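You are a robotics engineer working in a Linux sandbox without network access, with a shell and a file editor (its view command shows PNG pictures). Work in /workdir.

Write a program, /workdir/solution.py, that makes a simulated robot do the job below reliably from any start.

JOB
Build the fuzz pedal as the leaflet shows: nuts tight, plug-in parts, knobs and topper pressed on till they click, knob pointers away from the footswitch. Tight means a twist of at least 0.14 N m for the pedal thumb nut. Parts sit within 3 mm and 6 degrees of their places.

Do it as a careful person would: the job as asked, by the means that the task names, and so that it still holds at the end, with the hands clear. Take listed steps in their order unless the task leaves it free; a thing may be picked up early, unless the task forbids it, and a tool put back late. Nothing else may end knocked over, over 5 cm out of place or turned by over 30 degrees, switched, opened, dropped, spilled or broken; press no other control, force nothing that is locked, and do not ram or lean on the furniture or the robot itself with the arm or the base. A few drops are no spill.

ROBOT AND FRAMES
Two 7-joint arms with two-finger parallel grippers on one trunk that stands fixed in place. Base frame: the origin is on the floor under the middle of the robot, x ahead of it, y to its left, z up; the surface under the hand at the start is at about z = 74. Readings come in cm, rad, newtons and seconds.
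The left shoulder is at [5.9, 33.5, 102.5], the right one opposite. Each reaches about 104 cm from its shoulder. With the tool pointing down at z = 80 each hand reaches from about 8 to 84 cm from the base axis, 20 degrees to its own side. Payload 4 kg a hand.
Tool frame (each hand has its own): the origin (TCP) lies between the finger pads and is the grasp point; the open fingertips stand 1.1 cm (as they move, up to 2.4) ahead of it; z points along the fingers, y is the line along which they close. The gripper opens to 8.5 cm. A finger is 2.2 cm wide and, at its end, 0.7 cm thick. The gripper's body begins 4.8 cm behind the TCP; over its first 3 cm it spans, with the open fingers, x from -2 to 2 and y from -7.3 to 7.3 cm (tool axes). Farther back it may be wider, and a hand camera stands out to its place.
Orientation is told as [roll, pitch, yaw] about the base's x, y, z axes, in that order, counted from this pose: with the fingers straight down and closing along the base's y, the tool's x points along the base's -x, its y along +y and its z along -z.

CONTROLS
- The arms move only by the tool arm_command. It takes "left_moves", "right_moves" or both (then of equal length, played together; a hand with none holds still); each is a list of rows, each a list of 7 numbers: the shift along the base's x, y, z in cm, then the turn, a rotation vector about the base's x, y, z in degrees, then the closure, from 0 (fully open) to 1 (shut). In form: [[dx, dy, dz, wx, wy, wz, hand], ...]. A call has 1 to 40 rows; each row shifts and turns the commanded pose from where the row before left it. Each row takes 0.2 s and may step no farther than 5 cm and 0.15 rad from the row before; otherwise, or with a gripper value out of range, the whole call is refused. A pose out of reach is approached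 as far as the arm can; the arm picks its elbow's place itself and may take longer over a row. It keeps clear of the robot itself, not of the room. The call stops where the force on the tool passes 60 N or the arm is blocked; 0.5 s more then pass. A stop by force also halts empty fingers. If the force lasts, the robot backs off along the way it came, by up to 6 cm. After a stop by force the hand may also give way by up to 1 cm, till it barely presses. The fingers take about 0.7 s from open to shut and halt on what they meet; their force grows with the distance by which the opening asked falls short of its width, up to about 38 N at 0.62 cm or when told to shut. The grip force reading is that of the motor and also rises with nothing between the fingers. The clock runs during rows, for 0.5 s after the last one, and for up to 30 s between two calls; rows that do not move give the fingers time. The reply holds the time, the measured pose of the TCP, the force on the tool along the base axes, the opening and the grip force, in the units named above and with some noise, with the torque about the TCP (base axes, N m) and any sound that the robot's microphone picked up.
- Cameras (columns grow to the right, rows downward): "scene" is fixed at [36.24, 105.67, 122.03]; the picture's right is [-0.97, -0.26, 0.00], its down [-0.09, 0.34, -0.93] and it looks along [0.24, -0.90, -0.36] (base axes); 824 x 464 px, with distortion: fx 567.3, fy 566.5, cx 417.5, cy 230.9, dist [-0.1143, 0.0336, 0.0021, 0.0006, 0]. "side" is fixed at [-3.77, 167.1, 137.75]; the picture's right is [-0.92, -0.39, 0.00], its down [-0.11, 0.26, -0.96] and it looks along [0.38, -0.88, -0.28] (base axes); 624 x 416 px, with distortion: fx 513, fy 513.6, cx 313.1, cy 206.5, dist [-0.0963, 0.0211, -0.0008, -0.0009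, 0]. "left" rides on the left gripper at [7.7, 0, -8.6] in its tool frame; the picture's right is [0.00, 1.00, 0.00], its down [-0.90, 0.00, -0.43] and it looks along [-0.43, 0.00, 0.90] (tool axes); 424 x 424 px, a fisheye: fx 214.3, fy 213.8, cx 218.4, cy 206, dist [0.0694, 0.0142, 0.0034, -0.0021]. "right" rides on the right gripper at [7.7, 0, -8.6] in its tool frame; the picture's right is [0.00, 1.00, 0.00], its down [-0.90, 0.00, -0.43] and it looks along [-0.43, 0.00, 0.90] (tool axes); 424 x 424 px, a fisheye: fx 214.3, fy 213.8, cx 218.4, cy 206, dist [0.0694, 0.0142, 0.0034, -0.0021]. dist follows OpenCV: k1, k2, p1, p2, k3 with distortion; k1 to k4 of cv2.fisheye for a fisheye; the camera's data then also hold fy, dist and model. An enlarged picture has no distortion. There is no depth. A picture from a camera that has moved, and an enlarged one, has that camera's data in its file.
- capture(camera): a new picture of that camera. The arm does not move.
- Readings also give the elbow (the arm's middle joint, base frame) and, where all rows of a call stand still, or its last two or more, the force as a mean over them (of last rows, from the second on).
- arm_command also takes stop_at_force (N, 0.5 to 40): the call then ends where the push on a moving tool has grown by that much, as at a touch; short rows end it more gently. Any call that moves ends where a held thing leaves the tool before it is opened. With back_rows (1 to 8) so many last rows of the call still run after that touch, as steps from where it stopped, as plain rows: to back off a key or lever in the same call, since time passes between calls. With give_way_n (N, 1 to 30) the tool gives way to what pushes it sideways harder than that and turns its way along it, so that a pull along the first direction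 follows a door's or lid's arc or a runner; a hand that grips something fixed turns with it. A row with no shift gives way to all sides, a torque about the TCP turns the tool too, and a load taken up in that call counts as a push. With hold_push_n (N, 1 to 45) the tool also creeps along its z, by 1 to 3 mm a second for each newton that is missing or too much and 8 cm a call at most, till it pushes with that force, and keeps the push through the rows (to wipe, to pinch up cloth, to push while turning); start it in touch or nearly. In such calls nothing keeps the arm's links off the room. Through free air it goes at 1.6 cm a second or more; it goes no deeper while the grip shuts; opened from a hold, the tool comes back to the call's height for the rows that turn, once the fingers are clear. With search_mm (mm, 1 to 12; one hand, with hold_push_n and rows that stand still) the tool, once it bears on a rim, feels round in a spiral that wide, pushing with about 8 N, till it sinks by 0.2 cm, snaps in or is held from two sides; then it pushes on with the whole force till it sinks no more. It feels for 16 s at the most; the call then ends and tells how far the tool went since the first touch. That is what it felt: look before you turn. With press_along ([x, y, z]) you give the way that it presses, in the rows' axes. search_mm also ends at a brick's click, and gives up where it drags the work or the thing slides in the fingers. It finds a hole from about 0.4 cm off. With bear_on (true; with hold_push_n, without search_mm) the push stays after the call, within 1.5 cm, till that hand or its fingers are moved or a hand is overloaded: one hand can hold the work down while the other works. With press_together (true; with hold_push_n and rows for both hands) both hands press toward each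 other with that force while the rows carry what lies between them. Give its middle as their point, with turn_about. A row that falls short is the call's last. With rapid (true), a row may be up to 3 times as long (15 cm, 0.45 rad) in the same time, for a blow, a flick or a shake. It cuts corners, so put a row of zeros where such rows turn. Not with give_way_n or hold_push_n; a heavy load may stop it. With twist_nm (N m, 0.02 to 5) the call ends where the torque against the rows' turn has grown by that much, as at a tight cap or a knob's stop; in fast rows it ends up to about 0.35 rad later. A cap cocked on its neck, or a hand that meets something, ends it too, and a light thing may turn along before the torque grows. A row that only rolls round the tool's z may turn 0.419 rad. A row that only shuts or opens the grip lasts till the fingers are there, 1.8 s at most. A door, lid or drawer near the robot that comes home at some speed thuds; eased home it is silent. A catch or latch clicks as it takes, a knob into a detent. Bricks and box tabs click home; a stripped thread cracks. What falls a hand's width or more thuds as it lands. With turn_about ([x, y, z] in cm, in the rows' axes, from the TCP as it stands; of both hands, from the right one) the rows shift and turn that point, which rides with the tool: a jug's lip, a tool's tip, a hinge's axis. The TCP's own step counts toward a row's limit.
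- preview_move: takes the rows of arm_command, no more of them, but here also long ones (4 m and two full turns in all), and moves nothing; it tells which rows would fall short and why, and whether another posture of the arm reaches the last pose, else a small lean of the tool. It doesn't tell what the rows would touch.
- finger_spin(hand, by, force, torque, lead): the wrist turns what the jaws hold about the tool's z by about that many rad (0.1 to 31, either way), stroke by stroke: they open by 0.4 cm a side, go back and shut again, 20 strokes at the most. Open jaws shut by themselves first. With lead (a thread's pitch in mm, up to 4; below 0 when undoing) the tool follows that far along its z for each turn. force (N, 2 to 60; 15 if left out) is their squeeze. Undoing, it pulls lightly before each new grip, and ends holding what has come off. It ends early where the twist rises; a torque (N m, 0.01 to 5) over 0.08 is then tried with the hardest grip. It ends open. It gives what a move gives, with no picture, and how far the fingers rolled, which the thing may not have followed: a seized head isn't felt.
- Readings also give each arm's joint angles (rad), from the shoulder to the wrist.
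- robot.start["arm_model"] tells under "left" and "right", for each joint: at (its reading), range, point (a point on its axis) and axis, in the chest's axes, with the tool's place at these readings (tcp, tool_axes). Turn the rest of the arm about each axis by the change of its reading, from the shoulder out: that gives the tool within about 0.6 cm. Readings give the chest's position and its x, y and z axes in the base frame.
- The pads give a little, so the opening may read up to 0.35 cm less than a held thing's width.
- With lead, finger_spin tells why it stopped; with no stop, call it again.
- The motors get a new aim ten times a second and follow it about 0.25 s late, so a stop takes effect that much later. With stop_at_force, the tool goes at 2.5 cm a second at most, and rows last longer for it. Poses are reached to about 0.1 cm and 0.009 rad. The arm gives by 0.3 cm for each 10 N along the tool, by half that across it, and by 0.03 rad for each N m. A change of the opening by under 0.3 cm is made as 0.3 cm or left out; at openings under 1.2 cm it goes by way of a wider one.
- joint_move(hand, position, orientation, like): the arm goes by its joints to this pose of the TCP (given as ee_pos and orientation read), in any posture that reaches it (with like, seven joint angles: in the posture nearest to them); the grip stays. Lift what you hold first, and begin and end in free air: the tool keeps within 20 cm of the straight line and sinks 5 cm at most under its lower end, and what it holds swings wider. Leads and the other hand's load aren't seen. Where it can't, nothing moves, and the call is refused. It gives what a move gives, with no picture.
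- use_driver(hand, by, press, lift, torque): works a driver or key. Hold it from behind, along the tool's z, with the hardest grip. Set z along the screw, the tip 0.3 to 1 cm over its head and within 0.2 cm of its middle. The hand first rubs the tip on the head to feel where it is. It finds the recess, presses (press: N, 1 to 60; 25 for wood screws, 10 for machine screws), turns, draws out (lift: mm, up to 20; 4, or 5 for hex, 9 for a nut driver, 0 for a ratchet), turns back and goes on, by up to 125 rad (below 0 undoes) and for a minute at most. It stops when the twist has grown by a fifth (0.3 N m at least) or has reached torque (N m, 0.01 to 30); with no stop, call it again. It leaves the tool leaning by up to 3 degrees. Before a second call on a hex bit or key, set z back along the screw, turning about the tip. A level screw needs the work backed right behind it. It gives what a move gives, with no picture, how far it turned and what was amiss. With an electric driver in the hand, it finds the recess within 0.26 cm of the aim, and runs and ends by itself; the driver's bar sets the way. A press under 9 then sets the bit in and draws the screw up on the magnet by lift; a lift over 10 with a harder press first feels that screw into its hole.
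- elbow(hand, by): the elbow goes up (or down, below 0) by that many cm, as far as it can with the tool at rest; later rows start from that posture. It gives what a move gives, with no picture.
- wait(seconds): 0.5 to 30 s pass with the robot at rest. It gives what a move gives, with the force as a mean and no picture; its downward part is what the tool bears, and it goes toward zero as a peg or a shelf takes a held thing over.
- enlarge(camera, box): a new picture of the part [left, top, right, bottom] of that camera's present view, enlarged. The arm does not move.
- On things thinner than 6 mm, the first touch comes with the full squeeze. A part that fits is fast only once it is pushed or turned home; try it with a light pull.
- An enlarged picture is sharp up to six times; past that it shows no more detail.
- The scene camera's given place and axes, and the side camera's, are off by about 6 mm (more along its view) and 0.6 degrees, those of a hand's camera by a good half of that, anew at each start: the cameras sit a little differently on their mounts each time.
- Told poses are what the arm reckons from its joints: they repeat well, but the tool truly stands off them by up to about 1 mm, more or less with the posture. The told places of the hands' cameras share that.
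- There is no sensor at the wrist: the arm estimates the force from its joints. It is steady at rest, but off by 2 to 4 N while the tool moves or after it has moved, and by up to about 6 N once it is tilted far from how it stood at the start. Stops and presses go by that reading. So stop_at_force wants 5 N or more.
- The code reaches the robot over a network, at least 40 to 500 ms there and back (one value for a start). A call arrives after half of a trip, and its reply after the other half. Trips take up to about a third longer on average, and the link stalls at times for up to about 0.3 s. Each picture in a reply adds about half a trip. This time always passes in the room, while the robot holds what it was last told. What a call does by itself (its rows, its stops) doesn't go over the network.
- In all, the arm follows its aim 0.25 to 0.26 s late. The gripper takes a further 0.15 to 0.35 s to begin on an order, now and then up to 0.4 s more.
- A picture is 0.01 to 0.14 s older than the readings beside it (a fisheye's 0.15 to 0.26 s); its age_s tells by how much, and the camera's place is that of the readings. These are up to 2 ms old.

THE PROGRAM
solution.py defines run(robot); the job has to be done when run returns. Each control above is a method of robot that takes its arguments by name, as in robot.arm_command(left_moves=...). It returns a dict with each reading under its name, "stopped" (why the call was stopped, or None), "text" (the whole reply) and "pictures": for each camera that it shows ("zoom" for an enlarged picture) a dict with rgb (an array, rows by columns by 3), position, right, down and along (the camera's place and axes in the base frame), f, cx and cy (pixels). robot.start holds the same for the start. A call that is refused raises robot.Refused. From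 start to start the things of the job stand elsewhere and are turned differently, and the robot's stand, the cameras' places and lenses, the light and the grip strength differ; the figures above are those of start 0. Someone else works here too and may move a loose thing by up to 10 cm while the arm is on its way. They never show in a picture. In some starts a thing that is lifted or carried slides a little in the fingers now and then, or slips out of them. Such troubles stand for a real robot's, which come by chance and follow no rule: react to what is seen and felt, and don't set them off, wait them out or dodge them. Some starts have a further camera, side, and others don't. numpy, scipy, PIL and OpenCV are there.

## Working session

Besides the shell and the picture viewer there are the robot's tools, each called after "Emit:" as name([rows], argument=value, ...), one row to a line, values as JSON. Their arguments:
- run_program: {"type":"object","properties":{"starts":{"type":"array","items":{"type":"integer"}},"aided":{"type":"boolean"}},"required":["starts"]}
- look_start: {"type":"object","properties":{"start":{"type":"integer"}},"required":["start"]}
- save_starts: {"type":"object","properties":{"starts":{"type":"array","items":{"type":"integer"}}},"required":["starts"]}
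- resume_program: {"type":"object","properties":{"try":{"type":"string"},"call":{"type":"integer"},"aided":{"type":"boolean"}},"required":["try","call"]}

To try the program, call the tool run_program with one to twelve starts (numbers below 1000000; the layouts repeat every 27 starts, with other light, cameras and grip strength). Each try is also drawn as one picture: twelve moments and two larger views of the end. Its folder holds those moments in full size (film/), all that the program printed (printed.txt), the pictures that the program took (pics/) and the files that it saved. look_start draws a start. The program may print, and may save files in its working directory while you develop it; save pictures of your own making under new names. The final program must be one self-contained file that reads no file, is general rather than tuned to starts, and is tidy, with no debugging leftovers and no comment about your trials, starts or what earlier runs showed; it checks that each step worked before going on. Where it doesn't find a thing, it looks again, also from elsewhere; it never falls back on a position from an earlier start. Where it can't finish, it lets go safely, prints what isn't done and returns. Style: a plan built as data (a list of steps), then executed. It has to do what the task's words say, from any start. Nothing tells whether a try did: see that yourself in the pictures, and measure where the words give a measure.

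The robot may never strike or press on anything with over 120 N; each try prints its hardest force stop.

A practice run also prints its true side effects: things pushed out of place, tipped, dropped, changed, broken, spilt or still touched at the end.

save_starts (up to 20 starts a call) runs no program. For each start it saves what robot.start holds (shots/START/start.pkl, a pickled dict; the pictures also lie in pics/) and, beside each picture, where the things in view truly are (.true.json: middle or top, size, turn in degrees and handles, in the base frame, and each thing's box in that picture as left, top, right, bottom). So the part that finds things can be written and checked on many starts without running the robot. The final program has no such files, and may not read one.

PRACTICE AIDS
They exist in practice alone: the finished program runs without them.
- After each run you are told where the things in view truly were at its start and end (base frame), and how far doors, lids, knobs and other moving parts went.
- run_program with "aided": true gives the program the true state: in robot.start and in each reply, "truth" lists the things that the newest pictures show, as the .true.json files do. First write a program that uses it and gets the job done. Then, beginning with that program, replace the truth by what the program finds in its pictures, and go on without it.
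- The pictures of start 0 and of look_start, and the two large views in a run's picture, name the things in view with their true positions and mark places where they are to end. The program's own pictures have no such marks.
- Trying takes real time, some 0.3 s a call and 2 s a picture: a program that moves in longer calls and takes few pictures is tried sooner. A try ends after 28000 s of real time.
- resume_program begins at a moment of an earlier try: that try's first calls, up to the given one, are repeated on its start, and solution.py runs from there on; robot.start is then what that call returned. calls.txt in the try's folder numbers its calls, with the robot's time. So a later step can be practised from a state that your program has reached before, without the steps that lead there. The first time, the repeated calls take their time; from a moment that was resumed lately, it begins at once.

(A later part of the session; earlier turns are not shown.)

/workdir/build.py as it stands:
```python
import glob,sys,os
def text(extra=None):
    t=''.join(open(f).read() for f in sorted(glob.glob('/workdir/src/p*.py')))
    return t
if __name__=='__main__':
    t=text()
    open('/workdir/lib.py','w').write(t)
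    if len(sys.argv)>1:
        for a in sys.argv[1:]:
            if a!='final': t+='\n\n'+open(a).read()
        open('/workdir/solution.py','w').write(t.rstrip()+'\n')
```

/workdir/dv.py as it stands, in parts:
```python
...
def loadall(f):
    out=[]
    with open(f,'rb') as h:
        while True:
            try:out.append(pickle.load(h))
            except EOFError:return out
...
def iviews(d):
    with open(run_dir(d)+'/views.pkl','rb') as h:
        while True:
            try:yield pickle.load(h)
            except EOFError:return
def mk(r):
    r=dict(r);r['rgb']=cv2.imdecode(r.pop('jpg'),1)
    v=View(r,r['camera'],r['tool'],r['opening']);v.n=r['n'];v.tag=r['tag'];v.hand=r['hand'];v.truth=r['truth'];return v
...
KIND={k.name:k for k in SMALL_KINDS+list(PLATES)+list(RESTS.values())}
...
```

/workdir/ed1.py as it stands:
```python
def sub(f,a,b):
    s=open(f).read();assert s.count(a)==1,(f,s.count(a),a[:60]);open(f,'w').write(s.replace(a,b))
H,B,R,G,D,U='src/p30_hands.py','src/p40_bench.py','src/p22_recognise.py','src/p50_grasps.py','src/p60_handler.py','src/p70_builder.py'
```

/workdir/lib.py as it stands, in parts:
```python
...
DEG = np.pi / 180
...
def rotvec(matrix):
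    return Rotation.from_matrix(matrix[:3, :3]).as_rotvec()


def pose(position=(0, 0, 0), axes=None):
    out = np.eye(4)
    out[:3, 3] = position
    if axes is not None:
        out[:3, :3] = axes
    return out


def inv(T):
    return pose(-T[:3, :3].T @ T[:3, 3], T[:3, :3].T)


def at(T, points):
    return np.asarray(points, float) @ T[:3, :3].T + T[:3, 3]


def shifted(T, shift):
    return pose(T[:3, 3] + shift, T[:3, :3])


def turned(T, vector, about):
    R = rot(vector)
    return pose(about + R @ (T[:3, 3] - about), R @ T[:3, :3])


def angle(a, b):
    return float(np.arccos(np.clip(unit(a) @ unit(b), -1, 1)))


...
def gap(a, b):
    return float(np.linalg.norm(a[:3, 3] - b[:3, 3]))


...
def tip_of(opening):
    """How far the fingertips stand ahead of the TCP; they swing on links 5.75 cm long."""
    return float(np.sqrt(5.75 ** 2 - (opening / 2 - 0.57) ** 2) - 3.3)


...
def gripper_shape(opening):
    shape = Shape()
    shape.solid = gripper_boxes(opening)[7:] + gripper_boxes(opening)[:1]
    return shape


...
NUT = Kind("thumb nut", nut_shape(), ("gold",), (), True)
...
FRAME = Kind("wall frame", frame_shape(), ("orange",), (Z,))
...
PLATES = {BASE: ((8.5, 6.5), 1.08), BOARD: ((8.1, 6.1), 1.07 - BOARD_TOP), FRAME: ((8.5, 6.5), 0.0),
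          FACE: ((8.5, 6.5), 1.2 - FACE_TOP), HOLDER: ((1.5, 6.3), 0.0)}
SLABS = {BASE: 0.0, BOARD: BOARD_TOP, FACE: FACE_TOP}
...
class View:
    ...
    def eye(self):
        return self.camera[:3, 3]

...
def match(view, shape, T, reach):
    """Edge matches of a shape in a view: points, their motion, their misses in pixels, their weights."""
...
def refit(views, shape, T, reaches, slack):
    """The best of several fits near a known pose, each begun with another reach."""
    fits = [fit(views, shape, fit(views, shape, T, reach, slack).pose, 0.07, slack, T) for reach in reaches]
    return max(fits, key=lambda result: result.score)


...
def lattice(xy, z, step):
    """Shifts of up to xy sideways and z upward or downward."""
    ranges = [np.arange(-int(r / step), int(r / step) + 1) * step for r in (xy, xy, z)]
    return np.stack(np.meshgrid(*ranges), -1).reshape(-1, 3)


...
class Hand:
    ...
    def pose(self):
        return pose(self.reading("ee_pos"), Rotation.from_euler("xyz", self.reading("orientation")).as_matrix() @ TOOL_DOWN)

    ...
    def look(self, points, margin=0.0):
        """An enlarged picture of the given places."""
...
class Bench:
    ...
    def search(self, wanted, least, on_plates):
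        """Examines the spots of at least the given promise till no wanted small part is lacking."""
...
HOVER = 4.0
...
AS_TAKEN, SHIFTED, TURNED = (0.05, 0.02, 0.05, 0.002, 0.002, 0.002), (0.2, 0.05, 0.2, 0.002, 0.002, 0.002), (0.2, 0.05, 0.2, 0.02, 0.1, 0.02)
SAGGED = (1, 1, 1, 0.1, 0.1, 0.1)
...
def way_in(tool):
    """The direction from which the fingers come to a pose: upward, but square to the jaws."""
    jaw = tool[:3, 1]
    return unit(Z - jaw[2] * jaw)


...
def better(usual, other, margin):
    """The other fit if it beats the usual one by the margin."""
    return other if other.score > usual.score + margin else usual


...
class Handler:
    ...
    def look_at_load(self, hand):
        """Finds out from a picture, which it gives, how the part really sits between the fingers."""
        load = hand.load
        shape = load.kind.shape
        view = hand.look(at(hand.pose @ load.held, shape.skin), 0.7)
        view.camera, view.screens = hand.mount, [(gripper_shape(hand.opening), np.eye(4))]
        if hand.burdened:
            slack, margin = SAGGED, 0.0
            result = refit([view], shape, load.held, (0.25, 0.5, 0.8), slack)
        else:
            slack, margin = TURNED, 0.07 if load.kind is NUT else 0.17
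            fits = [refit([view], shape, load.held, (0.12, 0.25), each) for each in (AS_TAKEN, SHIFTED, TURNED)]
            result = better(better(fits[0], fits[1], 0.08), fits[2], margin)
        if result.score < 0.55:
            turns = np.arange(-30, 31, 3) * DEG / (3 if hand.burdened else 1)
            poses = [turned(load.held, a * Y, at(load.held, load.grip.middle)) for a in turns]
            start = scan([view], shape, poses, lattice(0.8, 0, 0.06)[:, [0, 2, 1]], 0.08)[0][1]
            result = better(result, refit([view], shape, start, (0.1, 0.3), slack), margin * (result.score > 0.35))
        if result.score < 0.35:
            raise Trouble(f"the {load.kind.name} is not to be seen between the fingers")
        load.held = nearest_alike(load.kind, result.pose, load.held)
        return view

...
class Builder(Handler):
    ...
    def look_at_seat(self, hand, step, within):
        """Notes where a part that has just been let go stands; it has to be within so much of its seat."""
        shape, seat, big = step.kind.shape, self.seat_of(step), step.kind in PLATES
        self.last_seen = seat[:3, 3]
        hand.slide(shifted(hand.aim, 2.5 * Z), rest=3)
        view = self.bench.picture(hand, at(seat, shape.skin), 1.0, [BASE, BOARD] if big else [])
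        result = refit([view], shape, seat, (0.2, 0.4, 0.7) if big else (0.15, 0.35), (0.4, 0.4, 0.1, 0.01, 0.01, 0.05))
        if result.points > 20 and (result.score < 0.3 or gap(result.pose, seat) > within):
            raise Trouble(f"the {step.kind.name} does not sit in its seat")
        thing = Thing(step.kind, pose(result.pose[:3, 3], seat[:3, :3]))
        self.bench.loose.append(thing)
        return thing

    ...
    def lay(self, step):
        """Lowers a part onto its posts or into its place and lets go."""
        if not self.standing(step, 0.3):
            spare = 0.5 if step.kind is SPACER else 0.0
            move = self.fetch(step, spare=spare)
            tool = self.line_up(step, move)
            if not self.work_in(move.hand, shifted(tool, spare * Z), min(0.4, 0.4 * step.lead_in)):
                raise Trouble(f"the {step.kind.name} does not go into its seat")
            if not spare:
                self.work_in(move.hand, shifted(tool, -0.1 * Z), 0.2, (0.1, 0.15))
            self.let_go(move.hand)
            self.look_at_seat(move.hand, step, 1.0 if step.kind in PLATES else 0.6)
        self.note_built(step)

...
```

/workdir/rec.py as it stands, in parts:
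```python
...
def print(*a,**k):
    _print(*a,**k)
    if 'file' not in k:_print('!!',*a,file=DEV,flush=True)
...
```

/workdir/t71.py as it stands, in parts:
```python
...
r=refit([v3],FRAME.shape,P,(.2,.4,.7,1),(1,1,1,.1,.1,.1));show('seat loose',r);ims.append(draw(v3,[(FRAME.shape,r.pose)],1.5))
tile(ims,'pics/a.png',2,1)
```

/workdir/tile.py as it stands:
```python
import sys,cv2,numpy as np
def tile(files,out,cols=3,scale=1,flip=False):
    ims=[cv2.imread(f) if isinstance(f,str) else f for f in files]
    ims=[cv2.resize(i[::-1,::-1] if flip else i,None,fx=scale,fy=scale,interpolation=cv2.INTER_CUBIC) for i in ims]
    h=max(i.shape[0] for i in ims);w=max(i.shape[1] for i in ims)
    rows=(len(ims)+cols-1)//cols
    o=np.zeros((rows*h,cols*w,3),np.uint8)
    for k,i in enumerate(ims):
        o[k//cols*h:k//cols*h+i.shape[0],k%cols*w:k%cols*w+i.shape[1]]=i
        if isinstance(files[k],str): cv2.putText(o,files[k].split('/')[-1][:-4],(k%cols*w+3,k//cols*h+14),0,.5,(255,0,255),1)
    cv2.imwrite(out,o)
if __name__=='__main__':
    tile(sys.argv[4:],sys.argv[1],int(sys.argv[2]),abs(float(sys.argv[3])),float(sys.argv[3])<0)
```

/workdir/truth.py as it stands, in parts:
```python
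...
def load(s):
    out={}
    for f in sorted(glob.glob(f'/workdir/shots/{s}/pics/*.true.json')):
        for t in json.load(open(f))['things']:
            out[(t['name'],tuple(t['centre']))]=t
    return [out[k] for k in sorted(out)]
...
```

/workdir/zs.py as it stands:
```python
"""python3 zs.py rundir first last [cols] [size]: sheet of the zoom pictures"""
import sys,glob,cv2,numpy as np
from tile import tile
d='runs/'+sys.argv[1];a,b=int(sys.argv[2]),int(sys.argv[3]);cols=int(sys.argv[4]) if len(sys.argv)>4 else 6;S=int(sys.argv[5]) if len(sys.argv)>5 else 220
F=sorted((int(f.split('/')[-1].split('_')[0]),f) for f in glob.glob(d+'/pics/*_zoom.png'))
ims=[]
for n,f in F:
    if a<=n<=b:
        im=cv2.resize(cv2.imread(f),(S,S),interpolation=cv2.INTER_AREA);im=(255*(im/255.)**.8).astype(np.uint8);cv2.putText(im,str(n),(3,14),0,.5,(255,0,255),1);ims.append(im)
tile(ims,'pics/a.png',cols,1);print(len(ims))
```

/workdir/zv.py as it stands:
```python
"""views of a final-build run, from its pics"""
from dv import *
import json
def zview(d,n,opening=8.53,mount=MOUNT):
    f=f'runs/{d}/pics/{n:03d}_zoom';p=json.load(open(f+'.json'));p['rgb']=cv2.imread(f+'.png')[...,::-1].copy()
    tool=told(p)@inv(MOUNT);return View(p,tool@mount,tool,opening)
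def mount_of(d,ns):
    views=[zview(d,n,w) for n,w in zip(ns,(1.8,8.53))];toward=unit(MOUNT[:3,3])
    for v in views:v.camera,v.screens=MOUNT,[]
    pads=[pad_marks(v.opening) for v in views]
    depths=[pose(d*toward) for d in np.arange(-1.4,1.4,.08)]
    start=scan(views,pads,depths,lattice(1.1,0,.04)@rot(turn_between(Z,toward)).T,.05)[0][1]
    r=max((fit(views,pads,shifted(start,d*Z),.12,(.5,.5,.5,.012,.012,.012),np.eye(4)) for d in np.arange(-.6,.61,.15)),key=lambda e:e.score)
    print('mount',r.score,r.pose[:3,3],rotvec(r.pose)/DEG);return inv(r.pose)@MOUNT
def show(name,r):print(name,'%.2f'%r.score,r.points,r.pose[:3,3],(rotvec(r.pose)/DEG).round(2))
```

```bash
cd /workdir && cat > t72.py <<'E'
import glob,re,pickle,numpy as np
np.set_printoptions(precision=1,suppress=True,linewidth=200)
num=lambda s:np.array(list(map(float,re.findall(r'-?\d+\.?\d*(?:e-?\d+)?',s))))
for d in sorted(glob.glob('runs/0[23]*_start*')):
    try:L=open(d+'/dev.txt').read().split('\n')
    except:continue
    pick=None
    for i,l in enumerate(L):
        if l.startswith('PICK'):pick=l
        nat='left the tool' in l and l.startswith('  ')
        if (nat or l.startswith('DROP')) and pick:
            kind=re.match(r'PICK (.*?) \[',pick).group(1)
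            if kind in('circuit board','wall frame','face plate'):continue
            p=num(re.search(r'\[.*?\]',l).group(0));a=num(re.search(r'\[.*?\]',pick).group(0));b=num(re.search(r'-> (\[.*?\])',pick).group(1))
            row=re.search(r'row (\d+)',l)
            if not nat and 'row' not in l:continue
            # where found: first rec of that kind with a good score
            f=None
            for m in L[i+1:]:
                if m.startswith('== step') or 'left the tool' in m and m.startswith('  ') or m.startswith('DROP'):break
                r=re.search(r'rec (\[.*?\]) '+kind+r' (\d\.\d+) t(\d+)',m)
                if r and float(r.group(2))>.55:f=num(r.group(1));t=r.group(3);break
            u=(b-a)[:2];u/=np.linalg.norm(u)
            s='' if f is None else 'moved %.1f along %.1f side %.1f t%s'%(np.linalg.norm(f-p[:2]),(f-p[:2])@u,np.cross(u,f-p[:2]),t)
            print(d[5:],'nat' if nat else 'FI ',kind[:10].ljust(10),'row',row and row.group(1),'from',a[:2],'at',p,'gone %.0f/%.0f'%(np.linalg.norm((p-a)[:2]),np.linalg.norm((b-a)[:2])),s)
E
python3 t72.py 2>/dev/null
```

```text
022_start1 nat spacer     row 9 from [59.3 33.1] at [61.9 14.5 87.9] gone 19/41 moved 7.9 along -7.8 side -1.0 t89
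022_start1 nat transistor row 1 from [ 59.5 -38.4] at [ 59.6 -38.4  79.4] gone 0/0 moved 0.2 along 0.1 side -0.1 t86
022_start2 nat transistor row 1 from [59.2 11.6] at [59.6 27.  79.3] gone 15/15 moved 0.1 along -0.0 side 0.1 t91
023_start1 nat thumb nut  row 3 from [ 60.7 -12.2] at [ 60.8 -12.2  80.3] gone 0/7 moved 0.0 along 0.0 side 0.0 t0
023_start3 nat spacer     row 11 from [58.6 34. ] at [60.6 19.7 87.9] gone 14/47 moved 4.9 along -4.9 side -0.2 t90
023_start3 nat spacer     row 15 from [59.6 24.5] at [60.6  9.4 88. ] gone 15/37 
024_start10 nat spacer     row 9 from [54.1 30.1] at [60.4 12.6 88. ] gone 19/35 moved 8.5 along -8.5 side 0.1 t90
024_start10 nat module     row 3 from [59.  23.3] at [71.  -7.2 80.3] gone 33/34 moved 2.2 along 1.2 side 1.8 t3
024_start6 nat module     row 2 from [ 64.4 -42. ] at [ 71.3 -12.5  80. ] gone 30/31 
025_start15 nat spacer     row 11 from [54.7 25.2] at [68.6  4.5 88.1] gone 25/41 moved 5.9 along -5.9 side -0.3 t89
025_start15 nat topper     row 1 from [ 88.6 -32.7] at [ 87.3 -32.6  79.8] gone 1/29 moved 1.3 along -1.2 side -0.2 t179
025_start20 nat spacer     row 13 from [60.1 26.7] at [73.7 -9.3 87.9] gone 38/43 moved 9.0 along -9.0 side 1.2 t0
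025_start20 nat spacer     row 33 from [51.4 30.5] at [56.5  0.5 87.8] gone 30/37 moved 3.5 along 2.3 side 2.6 t89
025_start20 nat thumb nut  row 17 from [59.1 15.9] at [59.1 16.  87.9] gone 0/0 
025_start22 nat spacer     row 3 from [57.5 42.7] at [57.4 42.9 80.2] gone 0/36 moved 0.2 along 0.2 side -0.1 t179
025_start22 nat spacer     row 13 from [57.4 42.7] at [61.1 18.3 87.8] gone 25/36 moved 4.8 along -4.8 side 0.6 t0
027_start26 nat transistor row 13 from [ 51.6 -12.9] at [58.8 21.2 88. ] gone 35/37 moved 1.5 along -1.4 side -0.4 t91
027_start26 nat transistor row 1 from [59.  23.5] at [57.5 22.1 77.5] gone 2/34 
028_start1 nat spacer     row 5 from [54.3 18.2] at [55.1 17.  88. ] gone 1/44 moved 0.0 along 0.0 side -0.0 t179
028_start15 nat thumb nut  row 3 from [ 59.6 -28.1] at [ 59.5 -28.1  80.2] gone 0/0 moved 0.1 along 0.1 side -0.1 t0
028_start24 nat spacer     row 11 from [51.3 25.9] at [53.4 21.6 88. ] gone 5/44 moved 22.3 along 2.8 side 22.1 t108
028_start25 nat transistor row 1 from [61.8 -0.7] at [61.6 -0.9 78.2] gone 0/42 moved 0.3 along -0.2 side 0.2 t88
028_start26 nat module     row 6 from [51.7  6.3] at [51.8  3.2 87.9] gone 3/40 moved 10.6 along -10.5 side 1.2 t89
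028_start3 nat transistor row 9 from [60.5 15.9] at [59.8 19.6 88.1] gone 4/8 moved 1.0 along -1.0 side 0.1 t89
028_start3 nat thumb nut  row 4 from [58.8 23.4] at [58.8 23.4 88. ] gone 0/0 moved 2.8 along -2.7 side -0.7 t179
028_start3 nat thumb nut  row 16 from [59.  23.5] at [59.  23.6 88. ] gone 0/0 moved 0.0 along -0.0 side 0.0 t0
028_start3 nat thumb nut  row 17 from [59.  23.5] at [58.9 23.6 81.8] gone 0/0 moved 0.1 along 0.1 side 0.0 t0
028_start5 nat transistor row 1 from [ 59.8 -13.1] at [ 60.9 -13.6  78.3] gone 1/15 moved 1.2 along -0.3 side -1.1 t89
029_start110 nat red knob   row 7 from [ 58.7 -31.2] at [ 67.1 -16.6  86.4] gone 17/31 moved 7.8 along -7.8 side 0.5 t89
029_start112 nat thumb nut  row 17 from [59.4 34.4] at [66.7 10.6 86.4] gone 25/28 moved 2.8 along -2.8 side -0.1 t0
029_start112 nat teal knob  row 8 from [ 64.9 -29.6] at [70.8 -8.2 87.9] gone 22/34 moved 7.0 along -7.0 side -0.1 t1
029_start115 nat spacer     row 3 from [61.7 16.6] at [61.3 16.8 80.4] gone 0/23 moved 0.4 along 0.3 side 0.2 t0
031_start135 FI  spacer     row 3 from [55.2 27.9] at [59.1 21.5 83.3] gone 8/43 moved 0.2 along 0.1 side -0.2 t179
031_start135 FI  topper     row 8 from [ 75.7 -32.5] at [66.6 -5.4 86.8] gone 29/31 moved 0.7 along -0.5 side -0.5 t1
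031_start135 FI  teal knob  row 5 from [ 50.9 -36.1] at [ 56.9 -33.5  81.2] gone 6/10 moved 2.1 along 0.7 side -1.9 t88
031_start138 FI  spacer     row 12 from [58.5 34. ] at [62.   8.1 83.7] gone 26/47 moved 2.1 along 0.9 side -1.9 t90
031_start138 FI  module     row 21 from [61.7  4.4] at [65.2 -2.4 86.9] gone 8/16 moved 4.4 along 1.3 side 4.2 t90
031_start138 nat module     row 3 from [59.1 23.8] at [58.3 25.4 80.2] gone 2/34 moved 1.8 along 1.8 side 0.2 t90
031_start138 FI  battery    row 1 from [ 60.6 -30.4] at [ 60.3 -29.6  84.3] gone 1/25 moved 1.5 along -1.4 side 0.3 t0
031_start138 FI  black knob row 6 from [ 75.4 -38. ] at [ 74.8 -19.6  87. ] gone 18/34 moved 3.0 along 3.0 side 0.7 t1
031_start149 FI  transistor row 11 from [59.9 26.2] at [62.5 22.5 81.1] gone 4/20 moved 2.9 along 2.7 side 1.3 t91
031_start149 FI  transistor row 1 from [52.3  2.1] at [51.6  1.9 80.7] gone 1/29 moved 0.6 along 0.4 side 0.5 t89
031_start149 FI  black knob row 4 from [ 87.1 -16.4] at [ 82.8 -16.1  81.1] gone 4/24 moved 0.7 along -0.0 side -0.7 t90
031_start149 FI  red knob   row 1 from [ 57.2 -29.9] at [ 57.7 -29.1  81.4] gone 1/39 moved 2.9 along -1.7 side 2.3 t88
031_start151 FI  spacer     row 3 from [63.6 15.5] at [66.4 13.1 85.5] gone 4/20 moved 6.1 along 5.2 side -3.2 t90
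031_start151 FI  spacer     row 12 from [69.  45.4] at [64.7  1.5 86.2] gone 44/53 moved 0.7 along 0.6 side 0.1 t0
031_start153 FI  spacer     row 8 from [61.9 32.3] at [64.1  4.5 86.2] gone 28/30 moved 2.5 along 1.0 side -2.3 t90
031_start154 nat spacer     row 3 from [53.  38.7] at [52.9 39.1 79.1] gone 0/37 moved 0.3 along 0.3 side -0.0 t0
031_start154 FI  spacer     row 15 from [61.1 47.6] at [61.  -5.9 86.2] gone 53/55 moved 8.1 along 3.5 side -7.3 t179
031_start154 nat spacer     row 3 from [53.6 -9.6] at [53.6 -9.6 80.2] gone 0/9 moved 0.0 along -0.0 side -0.0 t1
031_start155 FI  spacer     row 3 from [67.  41.4] at [66.2 33.7 81. ] gone 8/56 moved 7.0 along -6.7 side -1.9 t90
031_start155 nat module     row 22 from [ 54.1 -34.2] at [ 62.3 -16.1  87.3] gone 20/30 moved 4.0 along -3.2 side -2.4 t89
031_start155 FI  module     row 23 from [ 60.  -33.4] at [ 63.4 -18.   86.5] gone 16/26 moved 2.5 along 2.1 side -1.3 t90
031_start155 FI  battery    row 7 from [ 60.2 -33.5] at [ 63.6 -13.5  87.1] gone 20/25 moved 1.9 along -0.3 side 1.9 t3
031_start155 FI  red knob   row 12 from [ 62.5 -45.6] at [59.7 -6.3 87.8] gone 39/69 
031_start157 FI  spacer     row 1 from [57.5 42.7] at [57.4 43.  80.7] gone 0/36 moved 0.3 along 0.3 side 0.1 t0
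031_start157 nat spacer     row 3 from [57.5 42.8] at [57.5 43.1 80.2] gone 0/36 moved 1.4 along -1.4 side 0.3 t0
031_start157 nat spacer     row 13 from [57.5 44.7] at [61.  31.6 80.7] gone 14/38 moved 2.7 along -2.7 side -0.1 t0
031_start157 nat module     row 14 from [ 52.3 -22.9] at [58.4 22.1 81.5] gone 46/55 moved 7.2 along -7.2 side -0.0 t88
031_start157 FI  module     row 24 from [57.8 15.1] at [68.   3.7 86.6] gone 15/20 moved 3.2 along 3.1 side 1.0 t100
031_start158 FI  spacer     row 6 from [59.6 40.1] at [60.2 29.1 81.1] gone 11/48 moved 3.5 along 3.3 side 1.2 t90
031_start158 FI  module     row 3 from [62.7  8.8] at [62.3 10.7 80.8] gone 2/18 moved 0.5 along 0.4 side 0.4 t89
031_start159 FI  battery    row 6 from [ 53.  -28.6] at [ 62.1 -12.4  86.7] gone 19/31 moved 0.9 along 0.7 side 0.5 t90
031_start159 FI  topper     row 8 from [ 93.1 -23.4] at [ 74.6 -11.2  87.7] gone 22/34 moved 0.6 along 0.6 side 0.1 t2
031_start161 FI  spacer     row 10 from [54.4 36.1] at [58.4 25.3 80.8] gone 11/35 moved 0.3 along 0.2 side -0.0 t179
031_start161 nat transistor row 1 from [ 60.  -18.3] at [ 60.7 -18.8  78.3] gone 1/14 moved 0.8 along -0.6 side -0.5 t91
031_start161 FI  battery    row 4 from [ 57.3 -26.2] at [ 61.6 -16.   86.1] gone 11/27 moved 2.0 along -1.1 side -1.6 t1
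031_start161 FI  topper     row 1 from [ 86.5 -32.5] at [ 86.2 -32.5  83. ] gone 0/63 moved 5.3 along 2.3 side -4.8 t179
032_start165 nat spacer     row 6 from [54.8 20.2] at [62.1  9.1 82.5] gone 13/41 moved 7.3 along -7.3 side 1.0 t179
032_start172 nat module     row 9 from [58.8 29. ] at [58.9 27.6 80.7] gone 1/4 moved 0.0 along -0.0 side 0.0 t91
```

```bash
cd /workdir && ls runs/033_start200/film; cat > lastv.py <<'E'
"""python3 lastv.py prefix: the last picture of the pedal in each try"""
import sys,glob,cv2,numpy as np
from tile import tile
ims=[]
for d in sorted(glob.glob(f'runs/{sys.argv[1]}_start*')):
    F=sorted((int(f.split('/')[-1].split('_')[0]),f) for f in glob.glob(d+'/pics/*_zoom.png'))
    im=cv2.resize(cv2.imread(F[-1][1]),(320,320),interpolation=cv2.INTER_AREA);cv2.putText(im,d.split('start')[1],(3,14),0,.5,(255,0,255),1);ims.append(im)
tile(ims,'pics/a.png',4,1)
E
python3 lastv.py 033
```

```text
00_0s.png
01_52s.png
02_122s.png
03_184s.png
04_323s.png
05_506s.png
06_776s.png
07_1021s.png
08_1321s.png
09_1597s.png
10_2093s.png
11_2534s.png
```

View /workdir/pics/a.png

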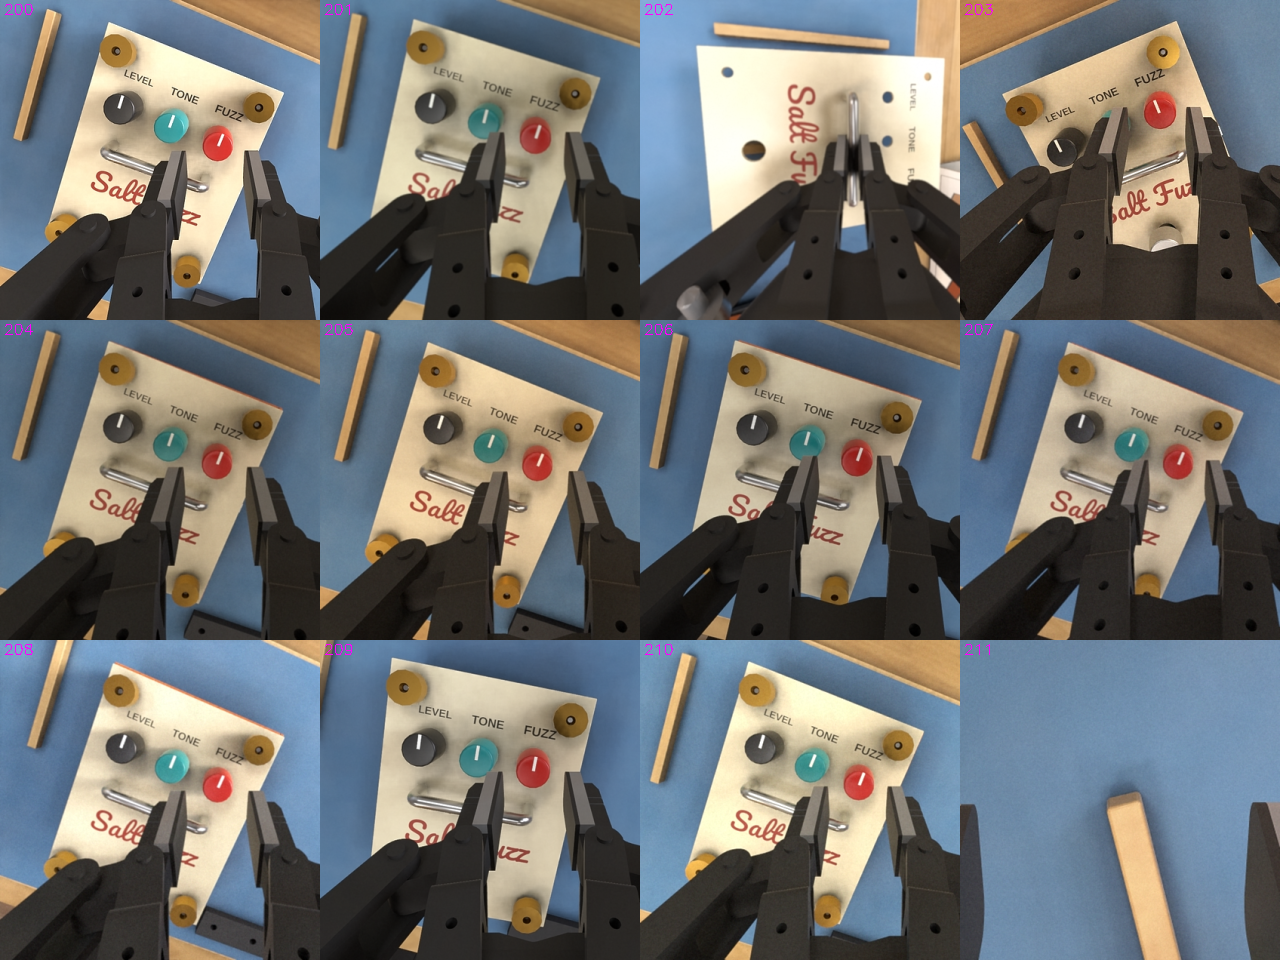

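```bash
cd /workdir && cat > t73.py <<'E'
# collect held-plate and seated-plate views
from dv import *
out=[]
for d in sorted(glob.glob('runs/029_*')+glob.glob('runs/028_*')+glob.glob('runs/032_*')):
    try:F=loadall(d+'/fits.pkl')
    except Exception as e:print(d,e);continue
    want={}
    for f in F:
        if f['who'] in('look_at_load','look_at_seat') and f['shape'] in('circuit board','wall frame','face plate'):want.setdefault(f['n'][-1],f)
    for r in iviews(d):
        if r['n'] in want:out.append((d[5:],want[r['n']],r))
pickle.dump(out,open('plates.pkl','wb'));print(len(out))
E
python3 t73.py; cat > t74.py <<'E'
from dv import *
import time,sys
for d,f,r in pickle.load(open('plates.pkl','rb')):
    if f['who']!='look_at_load':continue
    v=mk(r);v.camera=inv(v.tool)@v.camera;v.screens=[(gripper_shape(v.opening),np.eye(4))];k=KIND[f['shape']];H=f['T0']
    old=refit([v],k.shape,H,(.25,.5,.8),SAGGED);t=time.time()
    c=np.array([0,0,tip_of(v.opening)-.9])
    fits=[refit([v],k.shape,turned(H,a*DEG*Y,c),(.25,.5),SAGGED) for a in(-9,-6,-3,3,6,9)]
    new=max(fits+[old],key=lambda r:r.score)
    dr=rotvec(old.pose@inv(H))/DEG
    print(d,r['n'],k.name[:5],'old %.2f'%old.score,'sag',dr.round(1),'new %.2f'%new.score,*(['d',(at(new.pose,[0,0,SLABS.get(k,0)])-at(old.pose,[0,0,SLABS.get(k,0)])).round(2),(rotvec(new.pose@inv(old.pose))/DEG).round(1)] if new.score>old.score+.02 else []))
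E
python3 t74.py > o1.txt; wc -l o1.txt; grep " d " o1.txt; echo; awk '{print $3}' o1.txt | sort | uniq -c; for k in circu wall face; do grep " $k" o1.txt | sed 's/.*old \([0-9.]*\).*/\1/' | sort | tr '\n' ' '; echo; done
```

```text
213
119 o1.txt
028_start15 277 circu old 0.68 sag [ 0.4 -1.  -0. ] new 0.89 d [-0.03 -0.    0.03] [-0.4 -3.   0.1]
032_start164 360 wall  old 0.70 sag [ 1.7 -1.4 -0.9] new 0.85 d [-0.23 -0.2   0.05] [-1.4  1.   0.6]
032_start164 379 wall  old 0.39 sag [0.3 0.1 0.1] new 0.86 d [-0.75  0.01  0.21] [-1.  -5.5  0.1]
032_start166 256 circu old 0.26 sag [ 3.3 -2.3  0.4] new 0.28 d [-0.08  0.07  0.18] [-1.6 -2.4 -0.6]
032_start166 433 wall  old 0.67 sag [4.1 0.5 1.6] new 0.86 d [ 0.24  0.13 -0.5 ] [-2.8 -0.2 -1.2]
032_start167 470 wall  old 0.70 sag [-2.3  0.1 -0.5] new 0.78 d [-0.09 -0.16  0.52] [ 2.7 -0.   0.5]

     41 circu
     29 face
     49 wall
0.26 0.34 0.68 0.86 0.87 0.87 0.87 0.87 0.88 0.88 0.88 0.88 0.88 0.88 0.89 0.89 0.89 0.89 0.89 0.89 0.89 0.89 0.90 0.90 0.90 0.90 0.90 0.90 0.90 0.90 0.90 0.90 0.90 0.91 0.91 0.91 0.91 0.91 0.91 0.92 0.92 
0.39 0.67 0.70 0.70 0.80 0.81 0.81 0.82 0.82 0.84 0.84 0.85 0.85 0.85 0.85 0.86 0.86 0.86 0.86 0.87 0.87 0.88 0.88 0.88 0.88 0.89 0.89 0.89 0.89 0.89 0.89 0.89 0.89 0.90 0.90 0.90 0.90 0.90 0.91 0.91 0.92 0.92 0.92 0.92 0.92 0.93 0.94 0.94 0.94 
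0.88 0.89 0.90 0.92 0.92 0.92 0.93 0.93 0.93 0.93 0.94 0.94 0.94 0.94 0.94 0.94 0.94 0.95 0.95 0.95 0.95 0.95 0.95 0.95 0.95 0.95 0.96 0.97 0.98 
```

```bash
cd /workdir && cat > t75.py <<'E'
from zv import *
def check(tag,v,k,S):
    old=refit([v],k.shape,S,(.2,.4,.7),(.4,.4,.1,.01,.01,.05))
    new=refit([v],k.shape,S,(.2,.4,.7,1),SAGGED)
    pts=lattice(1,0,1)*[8.5,6.5,0]+SLABS.get(k,0)*Z
    o=inv(S)@new.pose;dd=at(o,pts)-pts
    print(tag,k.name[:5],'tight %.2f'%old.score,(old.pose[:3,3]-S[:3,3]).round(2),'loose %.2f'%new.score,'mid',dd[4].round(2),'maxz %.2f'%dd[:,2].max(),'tilt %.1f'%(angle(o[:3,2],Z)/DEG))
for d,f,r in pickle.load(open('plates.pkl','rb')):
    if f['who']=='look_at_seat':check(f"{d} {r['n']}",mk(r),KIND[f['shape']],f['T0'])
d='033_start202';M=mount_of(d,(14,18));check('202',zview(d,515,1.25,M),FRAME,pose([72.586,-12.43,76.181]))
v1=zview(d,499,1.9,M);v2=zview(d,505,.2,M);H=inv(shifted(v1.tool,-HOVER*way_in(v1.tool)))@pose([73.544,-30.005,74.984])
v2.camera=M;v2.screens=[(gripper_shape(.2),np.eye(4))]
for a in(0,-3,3,-6,6,-9,9):
    r=refit([v2],FRAME.shape,turned(H,a*DEG*Y,np.array([0,0,1.])),(.25,.5,.8),SAGGED);r.pose=v2.tool@r.pose;show(str(a),r)
E
python3 t75.py > o2.txt; grep -v "^0" o2.txt; for k in circu wall face; do grep "^0.* $k" o2.txt | sort -k1,1 | awk '{print $(NF-2), $0}' | sort -n | cut -d' ' -f2- | (head -2; echo ...; tail -5); grep "^0.* $k" o2.txt | awk '{print $(NF-2), $0}' | sort -n | cut -d' ' -f2- | tail -5; grep "^0.* $k" o2.txt | sed 's/.*tight \([0-9.]*\).*loose \([0-9.]*\).*/\1:\2/' | sort | tr '\n' ' '; echo; done
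```

```text
mount 0.8932476196462398 [-0.008 -0.023  0.043] [ 0.475 -0.109  0.132]
202 wall  tight 0.43 [-0.08 -0.19  0.01] loose 0.78 mid [-0.65 -0.14  0.58] maxz 1.38 tilt 5.2
-3 0.77 320 [ 72.511 -12.654  82.31 ] [-1.21  3.69 -0.11]
3 0.50 344 [ 72.83  -12.607  82.76 ] [-0.13 -2.2   1.21]
-6 0.76 321 [ 72.517 -12.657  82.304] [-1.27  3.76 -0.17]
6 0.42 342 [ 72.777 -12.62   83.149] [-0.81 -6.46  0.77]
-9 0.59 298 [ 71.096 -12.66   82.376] [-1.63  4.16 -0.43]
9 0.32 327 [ 72.834 -12.464  83.499] [ 0.38 -8.79  0.14]
028_start25 260 circu tight 0.87 [-0.03  0.02 -0.03] loose 0.87 mid [-0.02  0.03 -0.04] maxz 0.00 tilt 0.2
028_start0 246 circu tight 0.88 [-0.   -0.02 -0.01] loose 0.88 mid [-0.   -0.02 -0.01] maxz 0.01 tilt 0.1
...
029_start116 299 circu tight 0.87 [0.04 0.03 0.07] loose 0.87 mid [0.04 0.03 0.08] maxz 0.12 tilt 0.2
032_start166 280 circu tight 0.85 [ 0.03 -0.01  0.06] loose 0.85 mid [ 0.03 -0.    0.07] maxz 0.13 tilt 0.4
029_start114 247 circu tight 0.87 [0.02 0.02 0.1 ] loose 0.87 mid [0.02 0.02 0.12] maxz 0.14 tilt 0.1
029_start121 254 circu tight 0.85 [0.07 0.04 0.08] loose 0.86 mid [0.07 0.03 0.1 ] maxz 0.14 tilt 0.2
029_start133 304 circu tight 0.87 [0.03 0.02 0.1 ] loose 0.87 mid [0.03 0.01 0.12] maxz 0.15 tilt 0.2
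0.85:0.85 0.85:0.85 0.85:0.85 0.85:0.85 0.85:0.85 0.85:0.86 0.85:0.86 0.86:0.86 0.86:0.86 0.86:0.86 0.86:0.86 0.86:0.86 0.86:0.86 0.86:0.86 0.86:0.86 0.86:0.86 0.86:0.86 0.86:0.86 0.86:0.87 0.87:0.87 0.87:0.87 0.87:0.87 0.87:0.87 0.87:0.87 0.87:0.87 0.87:0.87 0.87:0.87 0.87:0.87 0.87:0.87 0.88:0.88 0.88:0.88 0.88:0.88 0.90:0.90 
029_start110 466 wall  tight 0.71 [-0.02 -0.15 -0.06] loose 0.74 mid [ 0.01 -0.08 -0.16] maxz -0.13 tilt 0.2
029_start115 508 wall  tight 0.68 [-0.02 -0.13 -0.08] loose 0.70 mid [ 0.   -0.11 -0.14] maxz -0.12 tilt 0.1
...
029_start121 452 wall  tight 0.69 [-0.01  0.11 -0.07] loose 0.70 mid [-0.01  0.1  -0.1 ] maxz -0.03 tilt 0.4
029_start133 478 wall  tight 0.73 [ 0.1  -0.06 -0.03] loose 0.73 mid [ 0.11 -0.05 -0.06] maxz -0.03 tilt 0.2
032_start169 479 wall  tight 0.76 [-0.05 -0.11 -0.07] loose 0.79 mid [-0.03 -0.1  -0.1 ] maxz -0.03 tilt 0.4
032_start170 567 wall  tight 0.66 [-0.1  -0.15 -0.07] loose 0.61 mid [-0.09 -0.06 -0.08] maxz 0.17 tilt 1.6
029_start129 463 wall  tight 0.66 [ 0.03 -0.05 -0.07] loose 0.64 mid [ 0.05 -0.04 -0.  ] maxz 0.35 tilt 2.3
0.59:0.75 0.61:0.77 0.65:0.68 0.66:0.61 0.66:0.64 0.66:0.67 0.68:0.70 0.69:0.70 0.69:0.71 0.70:0.71 0.71:0.72 0.71:0.72 0.71:0.74 0.72:0.74 0.72:0.74 0.72:0.74 0.73:0.73 0.73:0.74 0.73:0.75 0.73:0.75 0.74:0.75 0.74:0.76 0.74:0.76 0.75:0.76 0.75:0.76 0.75:0.77 0.75:0.77 0.76:0.76 0.76:0.79 0.77:0.78 0.77:0.78 0.77:0.78 0.78:0.79 
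032_start163 381 face  tight 0.88 [-0.01 -0.04 -0.01] loose 0.88 mid [-0.01 -0.04 -0.02] maxz -0.01 tilt 0.1
028_start15 491 face  tight 0.88 [-0.   -0.03 -0.  ] loose 0.88 mid [-0.01 -0.03 -0.  ] maxz 0.02 tilt 0.1
...
032_start166 481 face  tight 0.83 [ 0.03 -0.09  0.03] loose 0.85 mid [ 0.04 -0.08  0.05] maxz 0.13 tilt 0.6
029_start114 451 face  tight 0.88 [0.04 0.04 0.05] loose 0.89 mid [0.03 0.02 0.08] maxz 0.15 tilt 0.6
029_start120 502 face  tight 0.90 [-0.02 -0.02  0.03] loose 0.92 mid [ 0.02 -0.01  0.06] maxz 0.16 tilt 0.6
032_start172 611 face  tight 0.89 [ 0.01 -0.05  0.07] loose 0.90 mid [ 0.03 -0.04  0.1 ] maxz 0.18 tilt 0.4
028_start25 530 face  tight 0.86 [-0.03  0.02  0.1 ] loose 0.91 mid [-0.02  0.04  0.18] maxz 0.22 tilt 0.2
0.83:0.85 0.85:0.85 0.86:0.86 0.86:0.87 0.86:0.91 0.87:0.87 0.87:0.87 0.87:0.87 0.87:0.87 0.88:0.88 0.88:0.88 0.88:0.88 0.88:0.88 0.88:0.88 0.88:0.88 0.88:0.88 0.88:0.88 0.88:0.89 0.88:0.89 0.89:0.89 0.89:0.89 0.89:0.89 0.89:0.89 0.89:0.90 0.89:0.90 0.90:0.90 0.90:0.92 0.91:0.91 
```

```bash
cd /workdir && cat > /tmp/e.py <<'E'
import sys; sys.path.insert(0,'/workdir')
from ed1 import *
sub(D,'''            slack, margin = SAGGED, 0.0
            result = refit([view], shape, load.held, (0.25, 0.5, 0.8), slack)
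        else:
            slack, margin = TURNED, 0.07 if load.kind is NUT else 0.17
''','''            slack, margin, enough = SAGGED, 0.0, 0.75
            starts = [turned(load.held, sag * DEG * Y, pivot) for sag in (0, -3, 3, -6, 6, -9, 9)]
            result = max((refit([view], shape, start, (0.25, 0.5, 0.8), slack) for start in starts), key=lambda each: each.score)
        else:
            slack, margin, enough = TURNED, 0.07 if load.kind is NUT else 0.17, 0.55
''')
sub(D,'''        shape = load.kind.shape
        view = hand.look(''','''        shape, pivot = load.kind.shape, at(load.held, load.grip.middle)
        view = hand.look(''')
sub(D,'''        if result.score < 0.55:
            turns''','''        if result.score < enough:
            turns''')
sub(D,'turned(load.held, a * Y, at(load.held, load.grip.middle)) for a in turns','turned(load.held, a * Y, pivot) for a in turns')
sub(U,'''        if result.points > 20 and (result.score < 0.3 or gap(result.pose, seat) > within):
''','''        if big:
            result = better(result, refit([view], shape, seat, (0.2, 0.4, 0.7, 1.0), SAGGED), 0.05)
        off = np.linalg.norm(at(result.pose, step.kind.hull) - at(seat, step.kind.hull), axis=1).max()
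        if result.points > 20 and (result.score < (0.5 if big else 0.3) or off > within):
''')
sub(U,'self.look_at_seat(move.hand, step, 1.0 if step.kind in PLATES else 0.6)','self.look_at_seat(move.hand, step, 0.6)')
E
python3 /tmp/e.py; python3 build.py; ls runs/033_start201/pics | grep png | sed 's/_zoom.png//g' | sort -n | tr '\n' ' '
```

```text
000_left.png 000_right.png 000_scene.png 000_side.png 005 008 013 017 019 021 024 026 029 031 035 037 040 042 045 047 050 054 056 059 061 064 066 069 071 074 078 080 083 085 088 090 093 095 097 100 102 104 107 109 111 114 116 118 122 124 126 129 131 133 135 138 140 142 144 147 150 152 154 158 160 162 165 167 169 171 174 176 179 182 184 187 190 192 195 197 200 203 210 211 212 224 226 234 235 236 245 249 256 257 258 269 271 279 280 281 289 291 293 301 312 316 323 329 331 333 336 338 346 347 348 364 366 368 369 371 381 383 385 388 390 392 394 397 399 402 404 406 408 410 412 414 417 423 429 431 433 435 437 444 445 446 458 460 462 463 467 468 479 481 483 484 487 494 500 502 504 506 508 517 518 519 530 532 534 535 537 544 545 546 563 570 572 574 576 582 583 584 597 599 601 602 605 607 613 623 626 628 635 646 649 656 657 659 660 674 677 687 689 691 693 699 700 702 703 718 721 730 733 739 745 747 749 752 754 761 767 769 771 774 780 781 783 784 799 801 810 813 823 825 827 829 836 842 844 846 850 852 858 864 866 868 871 877 878 880 881 895 898 908 910 920 922 924 927 929 931 933 935 937 940 942 944 946 948 950 952 954 961 962 964 965 977 991 993 995 996 998 1004 1010 1012 1014 1016 1023 1024 1026 1027 1039 1052 1054 1056 1057 1059 1065 1066 1068 1069 1081 1112 1126 1129 1131 1132 1134 1141 1142 1144 1145 1157 1170 1172 1174 1175 
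```

```bash
cd /workdir && python3 zs.py 033_start201 535 605 7 182; cp pics/a.png pics/b.png; python3 zs.py 033_start201 1057 1134 6 213; awk '$1>985 && $1<1075' runs/033_start201/calls.txt | tr '\n' ';' | sed 's/ s arm_command/a/g; s/ s enlarge/E/g'
```

```text
18
13
986 2582.0E;987 2584.4a;988 2584.5E;989 2586.3a;990 2586.4E;991 2586.5E;992 2594.9a;993 2595.0E;994 2596.9a;995 2598.5a;996 2599.7a;997 2601.0a;998 2605.0a;999 2605.1E;1000 2605.2E;1001 2607.2a;1002 2607.3E;1003 2607.5E;1004 2608.8a;1005 2609.8a;1006 2611.6a;1007 2612.8a;1008 2614.4a;1009 2615.9a;1010 2617.5a;1011 2619.1a;1012 2620.7a;1013 2621.9a;1014 2623.3a;1015 2623.3E;1016 2625.0a;1017 2627.0a;1018 2628.8a;1019 2630.6a;1020 2631.8a;1021 2633.3a;1022 2634.9a;1023 2636.5a;1024 2638.1a;1025 2639.7a;1026 2641.2a;1027 2642.8a;1028 2644.4a;1029 2648.2a;1030 2652.0a;1031 2653.6a;1032 2655.1a;1033 2656.7a;1034 2658.3a;1035 2659.9a;1036 2661.4a;1037 2663.0a;1038 2665.1a;1039 2666.7a;1040 2668.3a;1041 2672.1a;1042 2675.8a;1043 2677.0a;1044 2678.4a;1045 2679.8a;1046 2679.8E;1047 2681.3a;1048 2683.3a;1049 2685.2a;1050 2686.8a;1051 2688.4a;1052 2690.0a;1053 2691.6a;1054 2693.2a;1055 2694.7a;1056 2696.3a;1057 2697.5a;1058 2699.6a;1059 2701.8a;1060 2701.9E;1061 2704.3a;1062 2704.4E;1063 2706.2a;1064 2706.3E;1065 2706.4E;1066 2716.7a;1067 2716.8E;1068 2718.7a;1069 2720.5a;1070 2722.1a;1071 2723.3a;1072 2724.5a;1073 2729.1a;1074 2729.1E;
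```

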